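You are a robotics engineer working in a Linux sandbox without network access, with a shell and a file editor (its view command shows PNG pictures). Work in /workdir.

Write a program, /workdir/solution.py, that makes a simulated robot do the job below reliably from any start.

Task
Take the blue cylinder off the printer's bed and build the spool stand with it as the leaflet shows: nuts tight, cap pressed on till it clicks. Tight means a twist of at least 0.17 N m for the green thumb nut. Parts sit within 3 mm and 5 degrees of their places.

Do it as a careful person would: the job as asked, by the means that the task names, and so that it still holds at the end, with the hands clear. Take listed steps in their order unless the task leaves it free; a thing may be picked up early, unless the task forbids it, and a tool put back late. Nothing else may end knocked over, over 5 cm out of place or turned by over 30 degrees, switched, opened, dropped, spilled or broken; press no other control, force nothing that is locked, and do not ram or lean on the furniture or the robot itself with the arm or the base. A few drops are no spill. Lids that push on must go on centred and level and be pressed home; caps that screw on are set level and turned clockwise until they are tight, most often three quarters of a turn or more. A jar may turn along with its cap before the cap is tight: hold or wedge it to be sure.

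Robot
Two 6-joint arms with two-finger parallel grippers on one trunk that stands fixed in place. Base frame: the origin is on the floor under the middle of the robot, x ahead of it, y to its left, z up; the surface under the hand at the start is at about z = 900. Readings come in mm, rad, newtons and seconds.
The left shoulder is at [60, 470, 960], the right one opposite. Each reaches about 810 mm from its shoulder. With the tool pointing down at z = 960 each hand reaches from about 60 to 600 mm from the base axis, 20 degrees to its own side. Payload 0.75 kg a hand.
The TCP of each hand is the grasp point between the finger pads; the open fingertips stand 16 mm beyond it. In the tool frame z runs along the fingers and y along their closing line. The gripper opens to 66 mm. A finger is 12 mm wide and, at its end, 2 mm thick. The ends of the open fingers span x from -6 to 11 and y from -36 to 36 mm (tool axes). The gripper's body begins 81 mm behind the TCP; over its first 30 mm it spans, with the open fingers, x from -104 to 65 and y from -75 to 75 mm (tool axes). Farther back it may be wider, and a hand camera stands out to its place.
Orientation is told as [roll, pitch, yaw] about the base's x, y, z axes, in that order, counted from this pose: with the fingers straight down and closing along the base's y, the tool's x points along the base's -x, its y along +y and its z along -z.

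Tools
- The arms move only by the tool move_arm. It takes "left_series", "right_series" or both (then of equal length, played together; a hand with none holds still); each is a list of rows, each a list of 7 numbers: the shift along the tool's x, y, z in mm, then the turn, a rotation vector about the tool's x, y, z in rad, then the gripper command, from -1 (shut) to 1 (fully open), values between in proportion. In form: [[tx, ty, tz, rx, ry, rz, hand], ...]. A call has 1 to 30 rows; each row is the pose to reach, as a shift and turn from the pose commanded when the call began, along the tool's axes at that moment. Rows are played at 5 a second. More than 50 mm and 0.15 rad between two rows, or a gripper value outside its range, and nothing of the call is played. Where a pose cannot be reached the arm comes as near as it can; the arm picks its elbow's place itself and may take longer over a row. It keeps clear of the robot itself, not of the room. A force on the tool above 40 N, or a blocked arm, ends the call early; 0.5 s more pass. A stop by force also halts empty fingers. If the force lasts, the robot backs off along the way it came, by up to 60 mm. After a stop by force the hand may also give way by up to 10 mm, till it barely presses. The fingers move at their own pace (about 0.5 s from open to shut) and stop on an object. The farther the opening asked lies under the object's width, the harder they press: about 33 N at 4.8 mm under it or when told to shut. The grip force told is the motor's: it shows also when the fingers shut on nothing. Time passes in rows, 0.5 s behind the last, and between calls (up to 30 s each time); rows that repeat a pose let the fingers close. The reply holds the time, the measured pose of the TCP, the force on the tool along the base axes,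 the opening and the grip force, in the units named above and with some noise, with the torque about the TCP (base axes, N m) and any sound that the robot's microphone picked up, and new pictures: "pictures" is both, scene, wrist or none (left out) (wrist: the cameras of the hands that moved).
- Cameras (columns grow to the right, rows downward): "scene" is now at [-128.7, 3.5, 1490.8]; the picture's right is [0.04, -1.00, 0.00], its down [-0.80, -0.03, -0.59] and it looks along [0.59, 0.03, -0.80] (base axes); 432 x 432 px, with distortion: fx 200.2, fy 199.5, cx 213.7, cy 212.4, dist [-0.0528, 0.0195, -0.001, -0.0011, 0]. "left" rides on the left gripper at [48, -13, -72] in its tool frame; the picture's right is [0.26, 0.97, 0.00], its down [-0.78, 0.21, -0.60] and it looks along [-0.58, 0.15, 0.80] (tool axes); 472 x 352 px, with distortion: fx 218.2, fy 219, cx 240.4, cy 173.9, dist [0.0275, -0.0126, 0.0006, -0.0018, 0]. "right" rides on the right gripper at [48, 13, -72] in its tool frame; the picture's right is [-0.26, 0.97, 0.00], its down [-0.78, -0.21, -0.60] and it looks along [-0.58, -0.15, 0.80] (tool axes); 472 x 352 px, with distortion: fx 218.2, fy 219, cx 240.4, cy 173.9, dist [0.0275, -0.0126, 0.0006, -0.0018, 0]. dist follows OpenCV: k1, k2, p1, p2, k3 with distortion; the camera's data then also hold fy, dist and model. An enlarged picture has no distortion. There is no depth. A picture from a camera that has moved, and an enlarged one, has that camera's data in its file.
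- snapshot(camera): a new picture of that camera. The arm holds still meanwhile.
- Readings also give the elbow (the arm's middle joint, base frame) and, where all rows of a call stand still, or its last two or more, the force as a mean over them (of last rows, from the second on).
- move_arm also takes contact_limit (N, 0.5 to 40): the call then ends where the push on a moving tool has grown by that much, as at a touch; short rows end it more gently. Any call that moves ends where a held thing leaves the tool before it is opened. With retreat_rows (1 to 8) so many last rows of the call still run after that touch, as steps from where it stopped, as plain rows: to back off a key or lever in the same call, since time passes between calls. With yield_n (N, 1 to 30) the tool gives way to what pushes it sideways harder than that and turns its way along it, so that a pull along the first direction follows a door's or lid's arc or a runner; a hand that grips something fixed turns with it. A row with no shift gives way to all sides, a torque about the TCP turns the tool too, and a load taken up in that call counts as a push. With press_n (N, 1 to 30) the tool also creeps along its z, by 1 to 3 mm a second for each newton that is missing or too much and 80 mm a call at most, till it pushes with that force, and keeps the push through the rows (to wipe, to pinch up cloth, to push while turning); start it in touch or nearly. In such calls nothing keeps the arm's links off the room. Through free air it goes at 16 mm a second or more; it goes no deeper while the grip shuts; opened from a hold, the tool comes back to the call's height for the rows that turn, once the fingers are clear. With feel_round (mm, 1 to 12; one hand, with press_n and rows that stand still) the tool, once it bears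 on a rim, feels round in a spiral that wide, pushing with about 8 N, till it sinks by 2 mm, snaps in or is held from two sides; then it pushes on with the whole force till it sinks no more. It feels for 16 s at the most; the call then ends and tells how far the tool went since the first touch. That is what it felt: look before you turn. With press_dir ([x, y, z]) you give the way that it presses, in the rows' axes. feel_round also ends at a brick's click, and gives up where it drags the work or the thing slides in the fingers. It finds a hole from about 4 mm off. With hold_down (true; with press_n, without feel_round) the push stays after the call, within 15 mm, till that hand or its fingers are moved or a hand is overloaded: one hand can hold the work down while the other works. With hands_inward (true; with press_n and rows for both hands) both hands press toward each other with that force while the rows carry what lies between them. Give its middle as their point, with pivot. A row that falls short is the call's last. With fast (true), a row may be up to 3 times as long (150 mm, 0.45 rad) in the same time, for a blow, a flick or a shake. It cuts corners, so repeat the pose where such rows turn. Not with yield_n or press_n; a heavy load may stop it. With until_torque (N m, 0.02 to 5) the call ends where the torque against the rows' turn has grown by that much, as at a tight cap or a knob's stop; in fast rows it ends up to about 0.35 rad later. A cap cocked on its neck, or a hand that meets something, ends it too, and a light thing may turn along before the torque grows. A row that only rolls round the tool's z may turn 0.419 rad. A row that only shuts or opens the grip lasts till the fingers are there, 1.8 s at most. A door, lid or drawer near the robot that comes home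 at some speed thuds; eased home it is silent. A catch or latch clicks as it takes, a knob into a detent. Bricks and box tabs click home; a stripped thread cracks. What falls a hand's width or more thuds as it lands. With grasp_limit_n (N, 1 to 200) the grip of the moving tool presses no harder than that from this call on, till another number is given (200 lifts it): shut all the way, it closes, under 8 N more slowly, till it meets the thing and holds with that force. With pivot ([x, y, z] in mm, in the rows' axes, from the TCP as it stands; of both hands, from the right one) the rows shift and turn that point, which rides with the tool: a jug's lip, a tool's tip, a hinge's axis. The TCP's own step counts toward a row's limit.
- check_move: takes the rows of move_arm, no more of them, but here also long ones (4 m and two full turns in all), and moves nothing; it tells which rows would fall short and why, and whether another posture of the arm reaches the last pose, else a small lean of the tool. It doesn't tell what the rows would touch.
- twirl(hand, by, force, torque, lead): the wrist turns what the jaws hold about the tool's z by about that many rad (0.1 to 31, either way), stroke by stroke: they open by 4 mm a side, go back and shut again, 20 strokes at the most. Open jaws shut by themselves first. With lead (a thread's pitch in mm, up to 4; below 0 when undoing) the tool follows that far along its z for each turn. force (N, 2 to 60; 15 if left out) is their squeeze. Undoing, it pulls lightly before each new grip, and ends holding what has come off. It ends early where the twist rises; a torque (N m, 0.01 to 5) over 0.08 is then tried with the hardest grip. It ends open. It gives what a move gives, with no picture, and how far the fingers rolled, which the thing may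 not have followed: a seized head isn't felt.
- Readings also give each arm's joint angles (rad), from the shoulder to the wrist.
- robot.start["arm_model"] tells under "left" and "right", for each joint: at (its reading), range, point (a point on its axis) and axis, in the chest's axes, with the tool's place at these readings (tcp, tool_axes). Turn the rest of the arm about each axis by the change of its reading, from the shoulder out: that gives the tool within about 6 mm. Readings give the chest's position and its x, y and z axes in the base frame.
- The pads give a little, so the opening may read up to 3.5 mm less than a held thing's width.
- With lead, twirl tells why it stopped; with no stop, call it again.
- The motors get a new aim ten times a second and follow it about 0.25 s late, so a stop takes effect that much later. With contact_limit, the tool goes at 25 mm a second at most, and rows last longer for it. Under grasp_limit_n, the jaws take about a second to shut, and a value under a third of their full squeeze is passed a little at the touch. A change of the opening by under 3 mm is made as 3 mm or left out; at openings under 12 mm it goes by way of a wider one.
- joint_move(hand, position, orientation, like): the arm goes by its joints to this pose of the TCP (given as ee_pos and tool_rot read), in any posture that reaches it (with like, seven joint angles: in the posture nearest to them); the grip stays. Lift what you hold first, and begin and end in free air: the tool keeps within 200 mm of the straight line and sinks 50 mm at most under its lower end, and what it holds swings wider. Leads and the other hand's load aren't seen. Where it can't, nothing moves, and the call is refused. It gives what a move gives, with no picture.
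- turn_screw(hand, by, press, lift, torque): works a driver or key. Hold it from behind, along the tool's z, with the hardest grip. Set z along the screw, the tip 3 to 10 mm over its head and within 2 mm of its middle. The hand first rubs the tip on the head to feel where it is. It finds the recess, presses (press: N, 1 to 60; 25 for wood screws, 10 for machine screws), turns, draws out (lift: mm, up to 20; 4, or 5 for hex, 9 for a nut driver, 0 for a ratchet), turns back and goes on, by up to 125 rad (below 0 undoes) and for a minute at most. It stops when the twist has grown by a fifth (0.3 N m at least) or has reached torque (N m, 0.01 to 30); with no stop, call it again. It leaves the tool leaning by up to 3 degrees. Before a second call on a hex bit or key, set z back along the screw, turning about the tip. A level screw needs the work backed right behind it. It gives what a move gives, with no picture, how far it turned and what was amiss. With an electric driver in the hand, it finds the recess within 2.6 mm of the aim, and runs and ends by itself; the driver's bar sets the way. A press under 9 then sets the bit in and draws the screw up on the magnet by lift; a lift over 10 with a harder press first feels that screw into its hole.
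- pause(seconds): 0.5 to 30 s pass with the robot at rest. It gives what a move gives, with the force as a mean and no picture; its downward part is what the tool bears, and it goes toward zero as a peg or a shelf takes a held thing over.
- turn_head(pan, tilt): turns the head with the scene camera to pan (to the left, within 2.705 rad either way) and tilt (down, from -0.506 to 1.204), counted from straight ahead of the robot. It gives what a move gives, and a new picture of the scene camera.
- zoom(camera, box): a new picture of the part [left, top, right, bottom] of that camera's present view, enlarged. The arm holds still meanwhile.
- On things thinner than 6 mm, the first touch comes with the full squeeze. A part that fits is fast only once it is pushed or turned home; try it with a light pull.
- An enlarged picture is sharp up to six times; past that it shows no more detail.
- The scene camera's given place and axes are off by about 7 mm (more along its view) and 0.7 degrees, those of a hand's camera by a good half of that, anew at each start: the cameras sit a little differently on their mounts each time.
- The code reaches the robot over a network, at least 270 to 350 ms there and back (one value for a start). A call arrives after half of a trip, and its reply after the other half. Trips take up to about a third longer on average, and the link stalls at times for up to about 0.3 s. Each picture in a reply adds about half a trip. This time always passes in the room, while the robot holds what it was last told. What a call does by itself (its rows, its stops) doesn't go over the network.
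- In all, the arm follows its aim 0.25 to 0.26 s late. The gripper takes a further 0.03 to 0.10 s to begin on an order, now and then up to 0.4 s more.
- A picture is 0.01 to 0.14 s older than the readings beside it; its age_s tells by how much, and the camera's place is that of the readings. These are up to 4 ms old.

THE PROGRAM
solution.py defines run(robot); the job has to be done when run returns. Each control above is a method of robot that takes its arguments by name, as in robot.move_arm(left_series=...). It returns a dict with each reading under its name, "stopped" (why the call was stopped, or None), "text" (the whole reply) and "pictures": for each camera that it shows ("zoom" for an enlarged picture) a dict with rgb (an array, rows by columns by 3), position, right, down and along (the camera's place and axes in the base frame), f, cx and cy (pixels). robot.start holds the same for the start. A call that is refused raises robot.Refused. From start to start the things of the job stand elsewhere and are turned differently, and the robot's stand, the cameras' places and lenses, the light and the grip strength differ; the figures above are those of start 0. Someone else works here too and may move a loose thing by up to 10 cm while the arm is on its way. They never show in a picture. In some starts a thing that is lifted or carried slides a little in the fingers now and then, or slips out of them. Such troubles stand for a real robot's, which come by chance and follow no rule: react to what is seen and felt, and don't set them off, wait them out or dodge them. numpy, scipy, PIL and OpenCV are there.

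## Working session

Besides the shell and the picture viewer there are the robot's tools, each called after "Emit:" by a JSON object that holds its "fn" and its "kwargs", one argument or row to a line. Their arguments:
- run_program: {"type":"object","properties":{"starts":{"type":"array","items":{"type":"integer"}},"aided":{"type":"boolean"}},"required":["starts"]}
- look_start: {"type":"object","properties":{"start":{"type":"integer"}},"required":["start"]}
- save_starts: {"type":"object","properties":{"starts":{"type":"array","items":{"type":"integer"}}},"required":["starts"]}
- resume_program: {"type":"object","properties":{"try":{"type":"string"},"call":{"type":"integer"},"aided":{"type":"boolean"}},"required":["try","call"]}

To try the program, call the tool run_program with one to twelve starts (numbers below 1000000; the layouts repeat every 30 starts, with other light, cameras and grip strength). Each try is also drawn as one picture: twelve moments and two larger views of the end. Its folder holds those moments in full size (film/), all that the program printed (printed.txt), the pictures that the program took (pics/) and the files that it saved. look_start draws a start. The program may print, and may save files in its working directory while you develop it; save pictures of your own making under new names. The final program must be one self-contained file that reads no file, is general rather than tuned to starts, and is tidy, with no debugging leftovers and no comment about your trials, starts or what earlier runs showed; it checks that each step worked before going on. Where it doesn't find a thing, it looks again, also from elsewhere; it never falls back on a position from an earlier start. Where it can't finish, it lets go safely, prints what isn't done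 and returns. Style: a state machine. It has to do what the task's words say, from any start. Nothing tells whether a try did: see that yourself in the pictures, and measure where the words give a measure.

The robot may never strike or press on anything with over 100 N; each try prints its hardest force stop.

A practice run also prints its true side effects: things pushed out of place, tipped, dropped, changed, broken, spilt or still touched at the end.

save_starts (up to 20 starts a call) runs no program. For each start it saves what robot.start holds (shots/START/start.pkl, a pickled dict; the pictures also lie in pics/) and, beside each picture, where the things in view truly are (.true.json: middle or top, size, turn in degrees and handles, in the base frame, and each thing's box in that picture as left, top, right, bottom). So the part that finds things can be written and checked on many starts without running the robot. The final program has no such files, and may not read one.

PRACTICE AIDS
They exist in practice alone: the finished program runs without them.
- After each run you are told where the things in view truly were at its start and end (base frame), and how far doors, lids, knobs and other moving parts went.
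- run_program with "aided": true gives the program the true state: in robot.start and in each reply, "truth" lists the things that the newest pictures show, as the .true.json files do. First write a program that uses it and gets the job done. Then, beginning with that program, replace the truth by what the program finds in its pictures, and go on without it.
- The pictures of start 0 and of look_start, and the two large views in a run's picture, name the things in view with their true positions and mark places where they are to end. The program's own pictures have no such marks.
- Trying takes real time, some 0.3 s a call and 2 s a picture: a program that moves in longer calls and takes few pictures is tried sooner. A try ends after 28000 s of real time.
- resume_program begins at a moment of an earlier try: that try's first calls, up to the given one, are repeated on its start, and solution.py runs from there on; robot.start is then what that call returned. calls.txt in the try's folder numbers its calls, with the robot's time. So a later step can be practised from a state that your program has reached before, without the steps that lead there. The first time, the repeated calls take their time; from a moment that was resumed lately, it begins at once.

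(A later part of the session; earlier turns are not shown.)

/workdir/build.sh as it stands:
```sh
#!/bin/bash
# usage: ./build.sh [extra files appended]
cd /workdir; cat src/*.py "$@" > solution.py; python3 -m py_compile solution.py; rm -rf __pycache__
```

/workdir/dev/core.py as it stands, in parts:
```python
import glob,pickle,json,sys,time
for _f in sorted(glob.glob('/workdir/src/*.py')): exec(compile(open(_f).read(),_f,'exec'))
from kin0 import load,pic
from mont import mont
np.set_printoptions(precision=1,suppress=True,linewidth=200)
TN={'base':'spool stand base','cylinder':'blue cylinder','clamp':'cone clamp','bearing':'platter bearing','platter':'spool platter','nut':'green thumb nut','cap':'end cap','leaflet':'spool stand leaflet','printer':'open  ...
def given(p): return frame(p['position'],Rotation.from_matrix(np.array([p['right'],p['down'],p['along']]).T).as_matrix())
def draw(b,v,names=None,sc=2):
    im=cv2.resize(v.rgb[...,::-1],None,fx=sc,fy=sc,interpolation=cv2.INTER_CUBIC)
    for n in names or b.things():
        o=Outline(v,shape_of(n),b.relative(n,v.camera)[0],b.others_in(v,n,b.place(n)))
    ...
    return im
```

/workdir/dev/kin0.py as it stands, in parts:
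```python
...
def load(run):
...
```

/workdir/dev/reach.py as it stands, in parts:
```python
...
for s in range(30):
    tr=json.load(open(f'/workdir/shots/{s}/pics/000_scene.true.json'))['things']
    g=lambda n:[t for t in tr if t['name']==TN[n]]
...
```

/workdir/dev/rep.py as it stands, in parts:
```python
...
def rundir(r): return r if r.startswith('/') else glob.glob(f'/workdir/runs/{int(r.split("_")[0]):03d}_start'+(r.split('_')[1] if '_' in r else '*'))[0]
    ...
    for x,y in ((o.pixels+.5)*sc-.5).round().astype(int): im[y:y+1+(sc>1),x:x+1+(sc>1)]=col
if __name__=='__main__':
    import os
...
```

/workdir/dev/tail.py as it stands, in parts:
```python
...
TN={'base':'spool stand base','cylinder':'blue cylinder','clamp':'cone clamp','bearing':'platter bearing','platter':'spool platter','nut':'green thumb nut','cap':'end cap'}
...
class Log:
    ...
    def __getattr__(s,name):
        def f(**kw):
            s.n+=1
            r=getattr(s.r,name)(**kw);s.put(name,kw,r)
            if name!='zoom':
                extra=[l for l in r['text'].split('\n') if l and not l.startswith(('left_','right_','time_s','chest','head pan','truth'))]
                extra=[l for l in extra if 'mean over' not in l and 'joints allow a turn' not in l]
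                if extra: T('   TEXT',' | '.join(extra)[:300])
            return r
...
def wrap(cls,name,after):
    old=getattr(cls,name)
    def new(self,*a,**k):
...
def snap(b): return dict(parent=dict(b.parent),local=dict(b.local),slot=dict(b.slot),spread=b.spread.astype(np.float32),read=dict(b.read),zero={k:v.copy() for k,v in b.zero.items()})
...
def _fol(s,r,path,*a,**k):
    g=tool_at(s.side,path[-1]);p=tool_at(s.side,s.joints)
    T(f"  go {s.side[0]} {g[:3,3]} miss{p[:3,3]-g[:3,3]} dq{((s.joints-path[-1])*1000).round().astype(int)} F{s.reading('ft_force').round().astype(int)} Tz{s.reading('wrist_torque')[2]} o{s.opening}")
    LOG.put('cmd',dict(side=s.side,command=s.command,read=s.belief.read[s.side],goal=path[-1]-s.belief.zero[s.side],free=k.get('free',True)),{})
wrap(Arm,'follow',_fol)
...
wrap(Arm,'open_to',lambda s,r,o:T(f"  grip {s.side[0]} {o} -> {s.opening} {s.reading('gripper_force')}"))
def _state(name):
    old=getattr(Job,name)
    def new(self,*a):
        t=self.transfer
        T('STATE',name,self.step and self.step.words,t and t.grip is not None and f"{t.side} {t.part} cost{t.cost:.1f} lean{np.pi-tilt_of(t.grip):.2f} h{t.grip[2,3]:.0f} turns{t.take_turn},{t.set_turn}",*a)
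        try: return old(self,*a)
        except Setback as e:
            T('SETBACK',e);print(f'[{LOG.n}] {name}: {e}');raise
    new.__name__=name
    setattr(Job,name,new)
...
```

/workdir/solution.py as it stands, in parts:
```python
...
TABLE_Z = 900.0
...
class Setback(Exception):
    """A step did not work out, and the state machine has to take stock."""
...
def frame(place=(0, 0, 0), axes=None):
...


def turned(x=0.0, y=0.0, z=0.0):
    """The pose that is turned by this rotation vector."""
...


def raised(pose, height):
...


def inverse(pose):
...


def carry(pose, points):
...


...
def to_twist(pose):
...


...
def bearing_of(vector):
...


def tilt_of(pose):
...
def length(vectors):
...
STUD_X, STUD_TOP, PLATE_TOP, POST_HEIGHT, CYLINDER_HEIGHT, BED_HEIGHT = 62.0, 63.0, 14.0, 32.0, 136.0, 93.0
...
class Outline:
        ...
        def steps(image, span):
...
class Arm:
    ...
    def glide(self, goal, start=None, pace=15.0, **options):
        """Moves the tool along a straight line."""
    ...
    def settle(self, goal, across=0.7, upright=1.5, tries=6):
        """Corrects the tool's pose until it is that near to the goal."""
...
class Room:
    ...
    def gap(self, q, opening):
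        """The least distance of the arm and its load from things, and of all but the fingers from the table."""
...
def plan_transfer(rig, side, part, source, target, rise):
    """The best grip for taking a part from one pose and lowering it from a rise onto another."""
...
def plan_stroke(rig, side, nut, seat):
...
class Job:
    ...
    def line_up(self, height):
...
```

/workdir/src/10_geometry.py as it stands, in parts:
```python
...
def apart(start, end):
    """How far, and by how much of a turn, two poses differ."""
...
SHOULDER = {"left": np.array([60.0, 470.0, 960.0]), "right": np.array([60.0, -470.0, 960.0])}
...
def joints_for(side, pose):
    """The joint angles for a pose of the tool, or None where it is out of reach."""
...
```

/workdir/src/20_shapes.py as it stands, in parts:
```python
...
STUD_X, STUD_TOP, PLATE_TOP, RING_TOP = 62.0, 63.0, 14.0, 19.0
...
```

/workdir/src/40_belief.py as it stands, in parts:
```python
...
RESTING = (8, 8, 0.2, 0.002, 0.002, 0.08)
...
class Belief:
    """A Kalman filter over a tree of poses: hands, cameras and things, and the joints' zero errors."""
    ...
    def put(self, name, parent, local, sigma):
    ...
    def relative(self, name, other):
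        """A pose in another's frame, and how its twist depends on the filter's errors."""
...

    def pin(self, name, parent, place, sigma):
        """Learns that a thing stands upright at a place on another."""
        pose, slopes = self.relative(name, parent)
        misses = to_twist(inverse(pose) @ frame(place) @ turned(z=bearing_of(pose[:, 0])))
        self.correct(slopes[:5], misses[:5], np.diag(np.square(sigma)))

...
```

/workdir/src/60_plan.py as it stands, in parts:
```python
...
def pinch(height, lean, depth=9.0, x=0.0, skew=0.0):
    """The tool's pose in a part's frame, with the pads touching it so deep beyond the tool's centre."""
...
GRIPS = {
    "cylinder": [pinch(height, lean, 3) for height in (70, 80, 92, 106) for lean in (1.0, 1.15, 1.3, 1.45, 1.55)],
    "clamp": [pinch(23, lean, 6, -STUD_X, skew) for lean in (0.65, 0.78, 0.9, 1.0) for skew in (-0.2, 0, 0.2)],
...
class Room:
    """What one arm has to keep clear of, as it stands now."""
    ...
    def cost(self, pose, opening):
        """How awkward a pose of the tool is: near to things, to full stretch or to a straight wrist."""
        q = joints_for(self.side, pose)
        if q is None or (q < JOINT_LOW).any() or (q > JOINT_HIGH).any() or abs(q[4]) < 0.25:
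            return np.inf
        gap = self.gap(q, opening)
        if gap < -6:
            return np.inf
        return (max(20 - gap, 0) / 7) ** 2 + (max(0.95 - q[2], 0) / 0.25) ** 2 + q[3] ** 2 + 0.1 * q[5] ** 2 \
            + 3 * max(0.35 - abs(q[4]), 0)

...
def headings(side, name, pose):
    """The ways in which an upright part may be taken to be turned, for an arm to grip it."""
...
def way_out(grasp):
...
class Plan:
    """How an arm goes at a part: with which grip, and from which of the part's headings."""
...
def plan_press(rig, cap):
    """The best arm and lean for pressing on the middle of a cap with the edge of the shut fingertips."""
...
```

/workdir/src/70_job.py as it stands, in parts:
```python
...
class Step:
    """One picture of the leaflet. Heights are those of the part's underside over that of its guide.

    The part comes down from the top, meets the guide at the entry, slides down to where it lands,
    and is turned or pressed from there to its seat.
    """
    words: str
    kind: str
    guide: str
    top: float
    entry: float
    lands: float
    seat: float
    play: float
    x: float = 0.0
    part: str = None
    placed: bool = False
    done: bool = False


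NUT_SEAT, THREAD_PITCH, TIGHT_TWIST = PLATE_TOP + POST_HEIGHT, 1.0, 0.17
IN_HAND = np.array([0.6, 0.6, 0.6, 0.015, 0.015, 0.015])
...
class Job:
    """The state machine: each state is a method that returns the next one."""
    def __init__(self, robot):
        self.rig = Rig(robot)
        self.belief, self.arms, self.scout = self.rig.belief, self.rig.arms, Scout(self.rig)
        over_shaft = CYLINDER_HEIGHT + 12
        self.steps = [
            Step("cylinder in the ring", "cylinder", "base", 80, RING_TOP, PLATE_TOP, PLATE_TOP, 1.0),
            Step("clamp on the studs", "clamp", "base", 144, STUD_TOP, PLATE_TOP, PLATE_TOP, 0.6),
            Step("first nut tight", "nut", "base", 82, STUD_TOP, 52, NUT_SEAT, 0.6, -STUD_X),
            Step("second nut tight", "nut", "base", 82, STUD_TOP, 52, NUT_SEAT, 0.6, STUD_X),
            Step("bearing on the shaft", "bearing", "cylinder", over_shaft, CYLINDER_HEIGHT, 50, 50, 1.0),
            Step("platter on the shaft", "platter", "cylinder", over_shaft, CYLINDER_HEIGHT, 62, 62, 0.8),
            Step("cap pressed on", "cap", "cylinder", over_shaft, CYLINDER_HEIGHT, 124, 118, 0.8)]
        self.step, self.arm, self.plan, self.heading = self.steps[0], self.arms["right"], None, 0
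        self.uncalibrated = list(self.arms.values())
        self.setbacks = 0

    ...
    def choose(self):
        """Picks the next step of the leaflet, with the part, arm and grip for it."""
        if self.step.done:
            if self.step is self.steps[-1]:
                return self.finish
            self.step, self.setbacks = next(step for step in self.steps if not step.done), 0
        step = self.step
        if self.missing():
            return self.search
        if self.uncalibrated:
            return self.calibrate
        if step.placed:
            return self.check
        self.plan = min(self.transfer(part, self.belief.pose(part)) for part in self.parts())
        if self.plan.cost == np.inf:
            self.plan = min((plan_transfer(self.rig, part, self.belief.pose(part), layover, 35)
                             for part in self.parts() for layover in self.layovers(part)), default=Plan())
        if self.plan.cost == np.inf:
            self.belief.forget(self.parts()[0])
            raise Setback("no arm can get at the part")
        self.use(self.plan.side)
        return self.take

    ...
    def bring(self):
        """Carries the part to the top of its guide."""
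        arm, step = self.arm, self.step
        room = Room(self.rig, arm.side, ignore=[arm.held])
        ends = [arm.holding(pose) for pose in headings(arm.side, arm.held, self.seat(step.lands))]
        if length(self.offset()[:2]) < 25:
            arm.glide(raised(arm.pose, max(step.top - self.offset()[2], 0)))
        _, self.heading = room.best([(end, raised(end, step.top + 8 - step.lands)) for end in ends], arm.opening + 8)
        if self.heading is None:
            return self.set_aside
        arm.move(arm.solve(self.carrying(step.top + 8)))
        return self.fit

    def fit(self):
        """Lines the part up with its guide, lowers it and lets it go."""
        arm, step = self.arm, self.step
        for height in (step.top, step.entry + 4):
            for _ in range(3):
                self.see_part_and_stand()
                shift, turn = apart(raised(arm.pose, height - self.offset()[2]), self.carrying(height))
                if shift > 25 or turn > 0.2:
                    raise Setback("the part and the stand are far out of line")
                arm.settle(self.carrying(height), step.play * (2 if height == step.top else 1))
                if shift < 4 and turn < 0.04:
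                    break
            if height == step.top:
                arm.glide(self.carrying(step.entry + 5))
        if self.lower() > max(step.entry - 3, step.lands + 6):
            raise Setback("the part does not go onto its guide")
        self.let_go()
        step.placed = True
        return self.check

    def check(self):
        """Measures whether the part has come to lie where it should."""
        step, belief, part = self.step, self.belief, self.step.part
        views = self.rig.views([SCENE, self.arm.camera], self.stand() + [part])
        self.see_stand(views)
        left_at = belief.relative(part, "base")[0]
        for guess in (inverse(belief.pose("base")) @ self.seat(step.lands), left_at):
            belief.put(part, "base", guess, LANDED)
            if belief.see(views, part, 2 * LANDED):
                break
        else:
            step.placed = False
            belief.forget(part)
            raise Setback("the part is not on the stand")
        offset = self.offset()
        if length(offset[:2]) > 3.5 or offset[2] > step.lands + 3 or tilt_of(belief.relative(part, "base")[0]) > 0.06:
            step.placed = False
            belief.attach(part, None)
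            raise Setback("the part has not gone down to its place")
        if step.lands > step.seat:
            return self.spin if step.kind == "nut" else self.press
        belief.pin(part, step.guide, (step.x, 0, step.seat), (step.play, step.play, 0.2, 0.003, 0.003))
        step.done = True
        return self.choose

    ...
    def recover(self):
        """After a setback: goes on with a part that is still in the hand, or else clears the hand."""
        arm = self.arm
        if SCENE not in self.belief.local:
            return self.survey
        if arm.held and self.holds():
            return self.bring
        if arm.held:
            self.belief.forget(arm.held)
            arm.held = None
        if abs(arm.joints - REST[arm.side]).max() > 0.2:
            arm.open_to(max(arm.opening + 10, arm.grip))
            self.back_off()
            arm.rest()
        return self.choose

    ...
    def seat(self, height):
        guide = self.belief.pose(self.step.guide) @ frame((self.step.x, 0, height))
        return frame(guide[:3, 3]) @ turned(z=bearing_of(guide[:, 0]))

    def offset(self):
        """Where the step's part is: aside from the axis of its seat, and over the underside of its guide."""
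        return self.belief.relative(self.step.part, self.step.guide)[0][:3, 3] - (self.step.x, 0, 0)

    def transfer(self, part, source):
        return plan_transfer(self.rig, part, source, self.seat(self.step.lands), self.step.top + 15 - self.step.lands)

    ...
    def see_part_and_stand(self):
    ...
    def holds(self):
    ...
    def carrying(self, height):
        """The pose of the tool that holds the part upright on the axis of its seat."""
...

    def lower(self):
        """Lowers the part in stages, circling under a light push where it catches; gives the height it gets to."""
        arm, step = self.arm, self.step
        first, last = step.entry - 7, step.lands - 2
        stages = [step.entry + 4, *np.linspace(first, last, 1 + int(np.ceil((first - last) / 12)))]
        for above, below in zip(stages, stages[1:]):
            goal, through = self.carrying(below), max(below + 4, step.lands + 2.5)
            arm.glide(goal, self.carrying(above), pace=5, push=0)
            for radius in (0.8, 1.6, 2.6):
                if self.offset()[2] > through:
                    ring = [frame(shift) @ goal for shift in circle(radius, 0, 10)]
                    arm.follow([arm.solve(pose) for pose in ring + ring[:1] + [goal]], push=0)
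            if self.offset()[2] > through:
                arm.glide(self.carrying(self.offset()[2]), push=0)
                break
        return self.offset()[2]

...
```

```bash
cd /workdir && python3 - <<'E'
def sub(f,a,b):
    s=open(f).read();assert a in s,(f,a);open(f,'w').write(s.replace(a,b))
f='src/70_job.py'
sub(f,"Heights are those of the part's underside over that of its guide.","Heights are those of the part's underside over the bench.")
s=open(f).read()
i=s.index("        over_shaft =");j=s.index("        self.step, self.arm, self.plan")
s=s[:i]+'''        self.steps = [
            Step("cylinder in the ring", "cylinder", "base", 72, RING_TOP, PLATE_TOP, PLATE_TOP, 1.0),
            Step("clamp on the studs", "clamp", "base", 138, STUD_TOP, PLATE_TOP, PLATE_TOP, 0.6),
            Step("first nut tight", "nut", "base", 76, STUD_TOP, 52, NUT_SEAT, 0.6, -STUD_X),
            Step("second nut tight", "nut", "base", 76, STUD_TOP, 52, NUT_SEAT, 0.6, STUD_X),
            Step("bearing on the shaft", "bearing", "cylinder", SHAFT_TOP + HOVER, SHAFT_TOP, 64, 64, 1.0),
            Step("platter on the shaft", "platter", "cylinder", SHAFT_TOP + HOVER, SHAFT_TOP, 76, 76, 0.8),
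            Step("cap pressed on", "cap", "cylinder", SHAFT_TOP + HOVER, SHAFT_TOP, 138, 132, 0.8)]
'''+s[j:]
open(f,'w').write(s)
sub(f,"NUT_SEAT, THREAD_PITCH","SHAFT_TOP, HOVER, ARRIVAL = PLATE_TOP + CYLINDER_HEIGHT, 4.0, 14.0\nNUT_SEAT, THREAD_PITCH")
sub(f,'''        if step.placed:
            return self.check
''','''        if self.arm.held:
            return self.bring
        if step.placed:
            return self.check
''')
sub(f,'''        if length(self.offset()[:2]) < 25:
            arm.glide(raised(arm.pose, max(step.top - self.offset()[2], 0)))
''','''        if self.off_axis() < 25 and self.height() < step.top:
            arm.glide(raised(arm.pose, step.top - self.height()))
''')
sub(f,"step.top + 8 - step.lands","step.top + ARRIVAL - step.lands")
sub(f,"self.carrying(step.top + 8)","self.carrying(step.top + ARRIVAL)")
sub(f,'''        for height in (step.top, step.entry + 4):
            for _ in range(3):
                self.see_part_and_stand()
                shift, turn = apart(raised(arm.pose, height - self.offset()[2]), self.carrying(height))
                if shift > 25 or turn > 0.2:
                    raise Setback("the part and the stand are far out of line")
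                arm.settle(self.carrying(height), step.play * (2 if height == step.top else 1))
                if shift < 4 and turn < 0.04:
                    break
            if height == step.top:
                arm.glide(self.carrying(step.entry + 5))
''','''        if step.top > step.entry + HOVER:
            self.line_up(step.top, 2.0)
            arm.glide(self.carrying(step.entry + HOVER + 2))
        self.line_up(step.entry + HOVER, step.play)
''')
sub(f,'''    def lower(self):''','''    def line_up(self, height, play):
        arm = self.arm
        for _ in range(3):
            self.see_part_and_stand()
            shift, turn = apart(arm.pose, self.carrying(self.height()))
            if shift > 25 or turn > 0.2:
                raise Setback("the part and the stand are far out of line")
            arm.settle(self.carrying(height), play)
            if shift < 3 + play and turn < 0.04:
                break

    def lower(self):''')
sub(f,'''        offset = self.offset()
        if length(offset[:2]) > 3.5 or offset[2] > step.lands + 3 or tilt_of(belief.relative(part, "base")[0]) > 0.06:''','''        if self.off_axis() > 3.5 or self.height() > step.lands + 3 or tilt_of(belief.pose(part)) > 0.06:''')
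sub(f,'''belief.pin(part, step.guide, (step.x, 0, step.seat), (step.play, step.play, 0.2, 0.003, 0.003))''','''belief.pin(part, step.guide, self.seat(step.seat), (2 * step.play, 2 * step.play, 0.2, 0.003, 0.003))''')
sub(f,'''        guide = self.belief.pose(self.step.guide) @ frame((self.step.x, 0, height))
        return frame(guide[:3, 3]) @ turned(z=bearing_of(guide[:, 0]))

    def offset(self):
        """Where the step's part is: aside from the axis of its seat, and over the underside of its guide."""
        return self.belief.relative(self.step.part, self.step.guide)[0][:3, 3] - (self.step.x, 0, 0)
''','''        """The upright pose at this height on the axis of the step's guide."""
        guide = self.belief.pose(self.step.guide)
        place = carry(guide, (self.step.x, 0, TABLE_Z + height - guide[2, 3]))
        return frame(place) @ turned(z=bearing_of(guide[:, 0]))

    def height(self):
        return self.belief.place(self.step.part)[2] - TABLE_Z

    def off_axis(self):
        return length(self.belief.place(self.step.part) - self.seat(self.height())[:3, 3])
''')
sub(f,"self.offset()[2]","self.height()")
sub(f,"self.step.top + 15 - self.step.lands","self.step.top + ARRIVAL - self.step.lands")
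sub(f,"stages = [step.entry + 4,","stages = [step.entry + HOVER,")
sub(f,'''        if arm.held and self.holds():
            return self.bring
''','''        if arm.held and self.holds():
            return self.choose
''')
f='src/40_belief.py'
sub(f,'''    def pin(self, name, parent, place, sigma):
        """Learns that a thing stands upright at a place on another."""
        pose, slopes = self.relative(name, parent)
        misses = to_twist(inverse(pose) @ frame(place) @ turned(z=bearing_of(pose[:, 0])))
''','''    def pin(self, name, guide, seat, sigma):
        """Learns that a thing sits upright in a seat that is known from its guide."""
        pose, slopes = self.pose(name), self.relative(name, guide)[1]
        misses = to_twist(inverse(pose) @ frame(seat[:3, 3]) @ turned(z=bearing_of(pose[:, 0])))
''')
f='dev/tail.py'
s=open(f).read()
i=s.index("def _state(name):")
s=s[:i]+'''def dump(job,name):
    d=dict(state=name,n=LOG.n,belief=snap(job.belief),steps=[dict(vars(s)) for s in job.steps],step=job.steps.index(job.step),arm=job.arm.side,plan=job.plan and dict(vars(job.plan)),
      arms={k:{a:v for a,v in vars(arm).items() if a not in('rig','belief')} for k,arm in job.arms.items()},unc=[a.side for a in job.uncalibrated],
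      plain={k:v for k,v in vars(job).items() if isinstance(v,(int,float,str,np.integer))},heard='click' if 'click' in job.rig.heard else '',
      reply={k:v for k,v in job.rig.reply.items() if k not in('pictures','truth')},lenses={c:{k:v for k,v in p.items() if k!='rgb'} for c,p in LOG.start['pictures'].items()})
    d['belief']['spread']=job.belief.spread
    LOG.put('state',d,{})
def _state(name):
    old=getattr(Job,name)
    def new(self,*a):
        t=self.plan;dump(self,name)
        T('STATE',name,self.step.words,f"{t.side} {t.part} cost{t.cost:.1f} lean{np.pi-tilt_of(t.grip):.2f} h{t.grip[2,3]:.0f} hd{t.heading}" if name in('take','tighten') else '',f'real{time.time()-T0:.0f}')
        try: return old(self,*a)
        except Setback as e:
            T('SETBACK',e);print(f'[{LOG.n}]',end=' ');raise
    new.__name__=name
    setattr(Job,name,new)
for _n in 'survey choose search calibrate take bring fit check spin tighten press inspect set_aside recover finish right'.split():
    if hasattr(Job,_n): _state(_n)
def nuts(): return [(t['centre'][2],t['yaw']) for t in LOG.truth if 'nut' in t['name'] and length(t['centre']-JOB.belief.place(JOB.step.part))<30]
wrap(Job,'nut_gap',lambda s,r:T(f'  gap {r:.2f}',nuts()))
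wrap(Job,'twist',lambda s,r:T(f'  twist {r:.2f}'))
wrap(Job,'lower',lambda s,r:T(f'  lowered {r:.1f} of {s.step.lands}'))
BLOB=None;T0=time.time()
def run(robot):
    global LOG,JOB
    LOG=Log(robot);t0=time.process_time()
    try:
        if BLOB:
            import base64,zlib
            d=pickle.loads(zlib.decompress(base64.b64decode(BLOB)));LOG.n=d['n']
            LOG.start=dict(d['reply'],pictures={k:dict(p,rgb=np.zeros((432,432,3) if k=='scene' else (352,472,3),np.uint8)) for k,p in d['lenses'].items()})
            JOB=j=Job(LOG);vars(j.belief).update(d['belief']);vars(j).update(d['plain']);j.rig.heard=d['heard']
            for s,v in zip(j.steps,d['steps']): vars(s).update({k:v[k] for k in('part','placed','done')})
            for k,v in d['arms'].items(): vars(j.arms[k]).update(v)
            j.step,j.arm,j.plan,j.uncalibrated=j.steps[d['step']],j.arms[d['arm']],d['plan'] and Plan(**d['plan']),[j.arms[k] for k in d['unc']]
            j.survey=getattr(j,d['state'])
        else: JOB=Job(LOG)
        JOB.run()
    except Exception:
        print(traceback.format_exc()[-700:]);T(traceback.format_exc())
    T('zero',{k:(v*1000).round() for k,v in JOB.belief.zero.items()})
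    print('calls',LOG.n,'cpu',round(time.process_time()-t0),'real',round(time.time()-T0))
'''
s=s.replace("free=k.get('free',True)","free=k.get('push') is None")
s=s.replace("if extra: T(","extra=[l.replace('; the commanded pose is now the measured one','') for l in extra]\n                if extra: T(")
open(f,'w').write(s)
E
cat > dev/resume.py <<'E'
"""python3 dev/resume.py RUN call -> builds solution.py that resumes at the last state entered at that call"""
import os;os.chdir('/workdir/dev')
from rep import *
import base64,zlib
d=[kw for n,name,kw,_ in load(rundir(sys.argv[1])) if name=='state' and n==int(sys.argv[2])][int(sys.argv[3]) if len(sys.argv)>3 else 0]
open('/tmp/blob.py','w').write('BLOB="'+base64.b64encode(zlib.compress(pickle.dumps(d))).decode()+'"\n')
print(d['state'],d['steps'][d['step']]['words']);os.system('/workdir/build.sh dev/tail.py /tmp/blob.py')
E
cat > dev/tplan.py <<'E'
from core import *
class FakeRig: pass
def scene(s):
    tr=json.load(open(f'/workdir/shots/{s}/pics/000_scene.true.json'))['things']
    g=lambda n:[t for t in tr if t['name']==TN[n]]
    r=FakeRig();b=r.belief=Belief()
    P=lambda t,z=900:frame((*t['centre'][:2],z))@turned(z=np.radians(t.get('yaw') or 0))
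    for n in('base','clamp','bearing','platter','cap'): b.put(n,None,P(g(n)[0]),RESTING)
    b.put('cylinder',None,P(g('cylinder')[0],993),RESTING)
    for k,t in zip('ab',g('nut')): b.put('nut '+k,None,P(t),RESTING)
    if g('leaflet'): b.put('leaflet',None,P(g('leaflet')[0])@turned(z=np.pi/2)@frame((-96.5,-132.5,0)),RESTING)
    b.put('printer',None,frame((*(np.array(g('printer')[0]['centre'][:2])+(115,-277.5)),900)),RESTING)
    return r
def sh(p): return (f"{p.side[0]}{p.cost:.0f}/{np.pi-tilt_of(p.grip):.1f}".replace('0.','.') if p.cost<np.inf else 'NONE')+(f"s{p.sweep:.1f}" if p.sweep else '')
if __name__=='__main__':
  for s in map(int,sys.argv[1:]) if len(sys.argv)>1 else range(30):
    r=scene(s);b=r.belief;t0=time.time();out=[];nuts=['nut a','nut b']
    for n,seat,top in(('cylinder',(0,0,14),72),('clamp',(0,0,14),138),('nut',(-62,0,52),76),('nut',(62,0,52),76),('bearing',(0,0,64),154),('platter',(0,0,76),154),('cap',(0,0,138),154)):
        T=b.pose('base')@frame(seat)
        p=min(plan_transfer(r,m,b.pose(m),T,top+14-seat[2]) for m in(nuts if n=='nut' else [n]))
        m=p.part or (nuts[0] if n=='nut' else n);b.put(m,'base',frame(seat),RESTING);out.append(sh(p))
        if n=='nut': nuts.remove(m);out.append('('+sh(plan_stroke(r,m))+')')
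        if n=='cap': out.append('('+sh(plan_press(r,m))+')')
    print(s,int(time.time()-t0),*out)
E
./build.sh dev/tail.py && cd dev && (python3 tplan.py $(seq 0 14) > /tmp/a.txt 2>&1 & python3 tplan.py $(seq 15 29) > /tmp/b.txt 2>&1; wait; cat /tmp/a.txt /tmp/b.txt)
```

```text
0 3 r3/1.6 r6/.6 l2/.4 (l6/.5s2.2) r2/.4 (r6/.4s2.7) r4/.5 l3/.5 l3/.5 (l1/.5)
1 3 NONE r4/.6 l2/.4 (l6/.5s2.7) r2/.9 (r7/.5s1.9) l4/.5 l3/.4 l4/.4 (l1/.5)
2 3 r0/1.6 r7/.6 l2/.7 (l7/.5s1.9) r2/.4 (r6/.4s2.4) r4/.4 r2/.9 r3/.4 (r1/.4)
3 3 r6/1.6 r6/.6 r2/.4 (r6/.5s2.5) r3/.4 (l8/.7s1.6) r4/.4 r2/.9 l8/.9 (r1/.3)
4 3 r0/1.6 r6/.6 l2/.4 (l6/.4s2.2) l7/.4 (r7/.5s1.9) l4/.4 l2/.4 l3/.5 (l1/.3)
5 3 r4/1.6 r6/.6 l3/.4 (l7/.5s2.2) r2/.4 (r6/.4s2.2) r4/.5 l2/.7 l4/.5 (r1/.6)
6 4 r0/1.6 r6/.6 l2/.5 (l8/.9s2.1) r2/.5 (r6/.5s2.4) r4/.4 r2/.9 r3/.8 (r0/.2)
7 2 NONE r6/.6 l2/.5 (l7/.5s2.1) r2/.4 (r7/.5s2.1) r5/.7 l2/.7 l4/.5 (l1/.7)
8 2 r0/1.6 r5/.6 l2/.4 (l6/.4s2.2) r2/.5 (r7/.7s1.9) l4/.5 l2/.5 l3/.5 (l1/.5)
9 3 r0/1.6 r6/.6 l2/.4 (l6/.5s2.7) r2/.4 (r6/.5s2.4) r4/.5 l2/.5 r3/.8 (l1/.5)
10 2 r6/1.6 r6/.6 l2/.4 (l6/.4s2.1) r2/.4 (r7/.5s2.2) l4/.8 l3/.5 r3/.7 (l1/.6)
11 2 r4/1.6 r6/.6 l2/.7 (l6/.4s2.4) l5/.5 (r7/.7s2.2) l4/.4 l2/.4 l19/.7 (l1/.4)
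12 2 r0/1.6 r5/.6 r2/.4 (r7/.5s2.1) l5/.7 (r16/.9s0.9) r4/.5 l2/.7 l4/.5 (r1/.6)
13 2 r0/1.6 r6/.6 l3/.4 (l6/.5s2.7) r2/.4 (r7/.4s1.9) l4/.4 l2/.5 l3/.4 (l1/.5)
14 2 r0/1.6 r5/.6 r2/.4 (r6/.4s2.1) r3/.5 (l6/.5s2.5) r4/.4 l2/.7 r3/.8 (r1/.5)
15 3 r11/1.6 r4/.6 l2/.5 (l7/.5s2.1) r2/.4 (r6/.4s2.2) r4/.5 l5/.7 r3/.7 (r1/.5)
16 3 r0/1.6 r7/.6 r3/.4 (l8/.8s1.8) r3/.4 (r6/.4s2.4) r4/.4 r2/.7 r3/.5 (r0/.2)
17 3 NONE r10/.9 l2/.4 (l7/.5s2.1) r3/.7 (r8/.9s1.6) l4/.7 l4/.7 l6/.7 (l1/.7)
18 2 r8/1.6 r6/.6 r2/.4 (r6/.4s2.4) l6/.5 (l8/.5s1.5) r4/.5 l5/.9 r3/.8 (r1/.6)
19 3 r2/1.6 r6/.6 r2/.9 (r7/.7s1.9) l2/.4 (l6/.5s3.0) l5/.9 l2/.5 l3/.7 (l1/.5)
20 3 NONE r9/.9 l2/.4 (l6/.4s2.5) r3/.7 (r8/.9s1.6) l4/.4 l2/.5 l3/.2 (l0/.2)
21 2 NONE r7/.6 r2/.5 (r7/.7s1.9) l2/.5 (l8/.7s1.6) r7/.8 l5/.9 r5/.7 (r2/.8)
22 2 r0/1.6 r9/.8 l2/.4 (l6/.4s2.8) r2/.5 (r8/.7s1.6) l4/.7 l2/.5 l3/.5 (l1/.5)
23 2 r8/1.6 r4/.6 r2/.4 (r6/.5s2.7) l2/.4 (l7/.5s2.1) r4/.7 l2/.5 l4/.4 (l1/.5)
24 2 NONE r6/.6 l2/.4 (l7/.7s2.1) r2/.5 (r7/.5s1.9) r6/.7 l2/.7 l4/.5 (l1/.7)
25 2 r1/1.6 r7/.6 l3/.5 (l8/.7s1.6) r2/.4 (r6/.4s2.4) r4/.4 l6/1.0 r5/.5 (r1/.3)
26 2 r0/1.6 r6/.6 l2/.4 (l7/.5s2.4) r2/.4 (r7/.5s2.1) l4/.7 l2/.7 l5/.5 (r1/.7)
27 1 r1/1.1 l6/.6 l2/.4 (l6/.5s2.2) r2/.7 (r9/.9s1.4) l4/.4 l2/.5 l3/.5 (l1/.5)
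28 2 NONE r7/.6 r2/.5 (r8/.7s1.8) l2/.4 (l6/.4s2.7) l4/.4 l2/.5 r5/.7 (l1/.4)
29 2 r1/1.6 r6/.6 r2/.4 (r7/.5s1.9) l3/.4 (l6/.4s2.5) l4/.5 l2/.5 l3/.5 (l1/.6)
```

```bash
cd /workdir/dev && python3 - <<'E'
from tplan import *
np.set_printoptions(precision=2)
for s in (1,7,17,20,21,24,28,15,0):
    r=scene(s);b=r.belief;room=Room(r,'right',['cylinder']);P=headings('right','cylinder',b.pose('cylinder'))[0]
    print(s,b.place('cylinder')[:2],'reach',round(length(b.place('cylinder')[:2]-SHOULDER['right'][:2])))
    for h in (70,106):
        o=''
        for lean in (1.0,1.15,1.3,1.45,1.55,1.7):
            g=P@pinch(h,lean,3);qs=[joints_for('right',p) for p in (g,way_out(g)[-1])]
            o+=f' |{lean} '+('-' if qs[0] is None else f'e{qs[0][2]:.2f} w{qs[0][4]:.2f},{qs[1][4]:.2f} g{room.gap(qs[0],50):.0f}')
        print('  ',h,o)
E
```

```text
1 [ 776. -209.] reach 762
   70  |1.0 - |1.15 - |1.3 e0.68 w0.30,0.04 g-21 |1.45 e0.84 w0.02,-0.29 g-8 |1.55 e0.89 w-0.14,-0.51 g5 |1.7 e0.92 w-0.36,-0.82 g-4
   106  |1.0 - |1.15 - |1.3 e0.50 w0.45,0.16 g-32 |1.45 e0.73 w0.13,-0.18 g-18 |1.55 e0.81 w-0.04,-0.40 g-10 |1.7 e0.86 w-0.27,-0.71 g2
7 [ 827. -318.] reach 782
   70  |1.0 - |1.15 - |1.3 - |1.45 e0.58 w0.14,-0.26 g-6 |1.55 e0.67 w-0.03,-0.48 g8 |1.7 e0.71 w-0.26,-0.78 g-4
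   106  |1.0 - |1.15 - |1.3 - |1.45 e0.38 w0.30,-0.15 g-13 |1.55 e0.54 w0.09,-0.37 g-4 |1.7 e0.63 w-0.16,-0.68 g7
17 [ 800. -272.] reach 766
   70  |1.0 - |1.15 - |1.3 e0.62 w0.32,0.05 g-3 |1.45 e0.79 w0.04,-0.28 g14 |1.55 e0.85 w-0.12,-0.50 g8 |1.7 e0.89 w-0.34,-0.81 g-4
   106  |1.0 - |1.15 - |1.3 e0.41 w0.49,0.16 g-3 |1.45 e0.68 w0.16,-0.17 g12 |1.55 e0.77 w-0.02,-0.39 g20 |1.7 e0.82 w-0.25,-0.71 g32
20 [ 757. -162.] reach 762
   70  |1.0 - |1.15 - |1.3 e0.68 w0.30,0.04 g-16 |1.45 e0.84 w0.02,-0.29 g2 |1.55 e0.89 w-0.14,-0.51 g8 |1.7 e0.92 w-0.36,-0.82 g-4
   106  |1.0 - |1.15 - |1.3 e0.50 w0.44,0.16 g-16 |1.45 e0.73 w0.13,-0.18 g-2 |1.55 e0.81 w-0.04,-0.40 g6 |1.7 e0.87 w-0.27,-0.71 g17
21 [ 818. -310.] reach 775
   70  |1.0 - |1.15 - |1.3 e0.47 w0.40,0.06 g-19 |1.45 e0.69 w0.09,-0.27 g0 |1.55 e0.76 w-0.08,-0.49 g8 |1.7 e0.80 w-0.30,-0.79 g-4
   106  |1.0 - |1.15 - |1.3 - |1.45 e0.55 w0.22,-0.16 g-5 |1.55 e0.66 w0.03,-0.38 g4 |1.7 e0.73 w-0.20,-0.69 g16
24 [ 823. -331.] reach 776
   70  |1.0 - |1.15 - |1.3 e0.45 w0.41,0.06 g-21 |1.45 e0.68 w0.10,-0.27 g-3 |1.55 e0.75 w-0.07,-0.49 g8 |1.7 e0.79 w-0.29,-0.79 g-4
   106  |1.0 - |1.15 - |1.3 - |1.45 e0.54 w0.23,-0.16 g-9 |1.55 e0.65 w0.04,-0.38 g0 |1.7 e0.72 w-0.20,-0.69 g12
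28 [ 784. -220.] reach 766
   70  |1.0 - |1.15 - |1.3 e0.63 w0.32,0.05 g-21 |1.45 e0.79 w0.04,-0.28 g-8 |1.55 e0.85 w-0.12,-0.50 g2 |1.7 e0.89 w-0.34,-0.81 g-4
   106  |1.0 - |1.15 - |1.3 e0.41 w0.49,0.16 g-40 |1.45 e0.68 w0.16,-0.17 g-25 |1.55 e0.77 w-0.02,-0.39 g-17 |1.7 e0.83 w-0.25,-0.71 g-5
15 [ 792. -305.] reach 750
   70  |1.0 - |1.15 e0.57 w0.55,0.37 g-32 |1.3 e0.82 w0.23,0.03 g-21 |1.45 e0.95 w-0.03,-0.30 g-8 |1.55 e1.00 w-0.19,-0.52 g2 |1.7 e1.02 w-0.41,-0.84 g-4
   106  |1.0 - |1.15 - |1.3 e0.69 w0.36,0.15 g-44 |1.45 e0.86 w0.08,-0.19 g-29 |1.55 e0.92 w-0.09,-0.41 g-20 |1.7 e0.97 w-0.32,-0.73 g-8
0 [ 761. -267.] reach 730
   70  |1.0 e0.51 w0.77,0.70 g-40 |1.15 e0.83 w0.43,0.35 g-31 |1.3 e1.00 w0.15,0.01 g-15 |1.45 e1.11 w-0.10,-0.33 g4 |1.55 e1.15 w-0.26,-0.55 g8 |1.7 e1.18 w-0.48,-0.87 g-4
   106  |1.0 - |1.15 e0.68 w0.56,0.47 g-31 |1.3 e0.90 w0.26,0.13 g-15 |1.45 e1.04 w-0.00,-0.21 g-0 |1.55 e1.09 w-0.17,-0.43 g9 |1.7 e1.13 w-0.39,-0.76 g20
```

```bash
cd /workdir && python3 - <<'E'
def sub(f,a,b):
    s=open(f).read();assert a in s,(f,a);open(f,'w').write(s.replace(a,b))
f='src/60_plan.py'
sub(f,"for lean in (1.0, 1.15, 1.3, 1.45, 1.55)]","for lean in (1.1, 1.3, 1.5, 1.6, 1.7, 1.78)]")
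sub(f," or abs(q[4]) < 0.25:"," or abs(q[4]) < min(0.1 + abs(q[3]), 0.25):")
E
./build.sh dev/tail.py && cd dev && (python3 tplan.py $(seq 0 14) > /tmp/a.txt 2>&1 & python3 tplan.py $(seq 15 29) > /tmp/b.txt 2>&1; wait; cat /tmp/a.txt /tmp/b.txt | awk '{printf "%s:%s ",$1,$3}'); python3 -m pyflakes ../solution.py 2>&1 | head
```

```text
0:r1/1.7 1:r1/1.8 2:r0/1.7 3:r1/1.8 4:r0/1.7 5:r0/1.8 6:r0/1.8 7:r3/1.8 8:r0/1.6 9:r0/1.7 10:r0/1.8 11:r0/1.8 12:r0/1.6 13:r0/1.6 14:r0/1.8 15:r5/1.8 16:r0/1.6 17:r0/1.8 18:r1/1.8 19:r0/1.8 20:r0/1.8 21:r1/1.8 22:r0/1.8 23:r2/1.8 24:r1/1.8 25:r0/1.7 26:r0/1.8 27:r0/1.8 28:r4/1.8 29:r0/1.7 
python3.13: No module named pyflakes
```

```bash
cd /workdir && cat > dev/lint.py <<'E'
import ast,sys,glob,builtins,re
src=''.join(open(f).read() for f in sorted(glob.glob('/workdir/src/*.py')));t=ast.parse(src)
top=set(dir(builtins))
for n in t.body:
    if isinstance(n,(ast.FunctionDef,ast.ClassDef)): top.add(n.name)
    elif isinstance(n,(ast.Import,ast.ImportFrom)): top|={a.asname or a.name for a in n.names}
    else: top|={x.id for x in ast.walk(n) if isinstance(x,ast.Name) and isinstance(x.ctx,ast.Store)}
funcs=[n for n in t.body if isinstance(n,ast.FunctionDef)]+[m for n in t.body if isinstance(n,ast.ClassDef) for m in n.body if isinstance(m,ast.FunctionDef)]
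for f in funcs:
    st={x.id for x in ast.walk(f) if isinstance(x,ast.Name) and isinstance(x.ctx,ast.Store)}|{x.name for x in ast.walk(f) if isinstance(x,(ast.FunctionDef,ast.ExceptHandler)) and x is not f and x.name}
    ar={x.arg for x in ast.walk(f) if isinstance(x,ast.arg)}
    ld={x.id for x in ast.walk(f) if isinstance(x,ast.Name) and isinstance(x.ctx,ast.Load)}
    if ld-st-ar-top: print('undefined',f.name,ld-st-ar-top)
    if (st|ar)-ld-{'_','self'}: print('unused',f.name,(st|ar)-ld-{'_','self'})
for n in (top-set(dir(builtins)))|{f.name for f in funcs}:
    if len(re.findall(r'\b'+n+r'\b',src))<2 and not n.startswith('__'): print('never used',n)
defs={f.name for f in funcs}|{x.attr for x in ast.walk(t) if isinstance(x,ast.Attribute) and isinstance(x.ctx,ast.Store)}|{x.target.id for x in ast.walk(t) if isinstance(x,ast.AnnAssign)}
for x in ast.walk(t):
    if isinstance(x,ast.Attribute) and x.attr not in defs:
        v=x.value;o=v.id if isinstance(v,ast.Name) else v.attr if isinstance(v,ast.Attribute) else ''
        if o in('self','arm','belief','rig','scout','step','plan','room','view'): print('attr?',o,x.attr,x.lineno)
for i,l in enumerate(src.split('\n')):
    if len(l)>120: print('long',i+1,len(l))
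E
python3 dev/lint.py
```

```text
unused discover {'slopes'}
attr? self SIGHT_STEPS 457
long 1354 121
long 1399 123
long 1584 123
```

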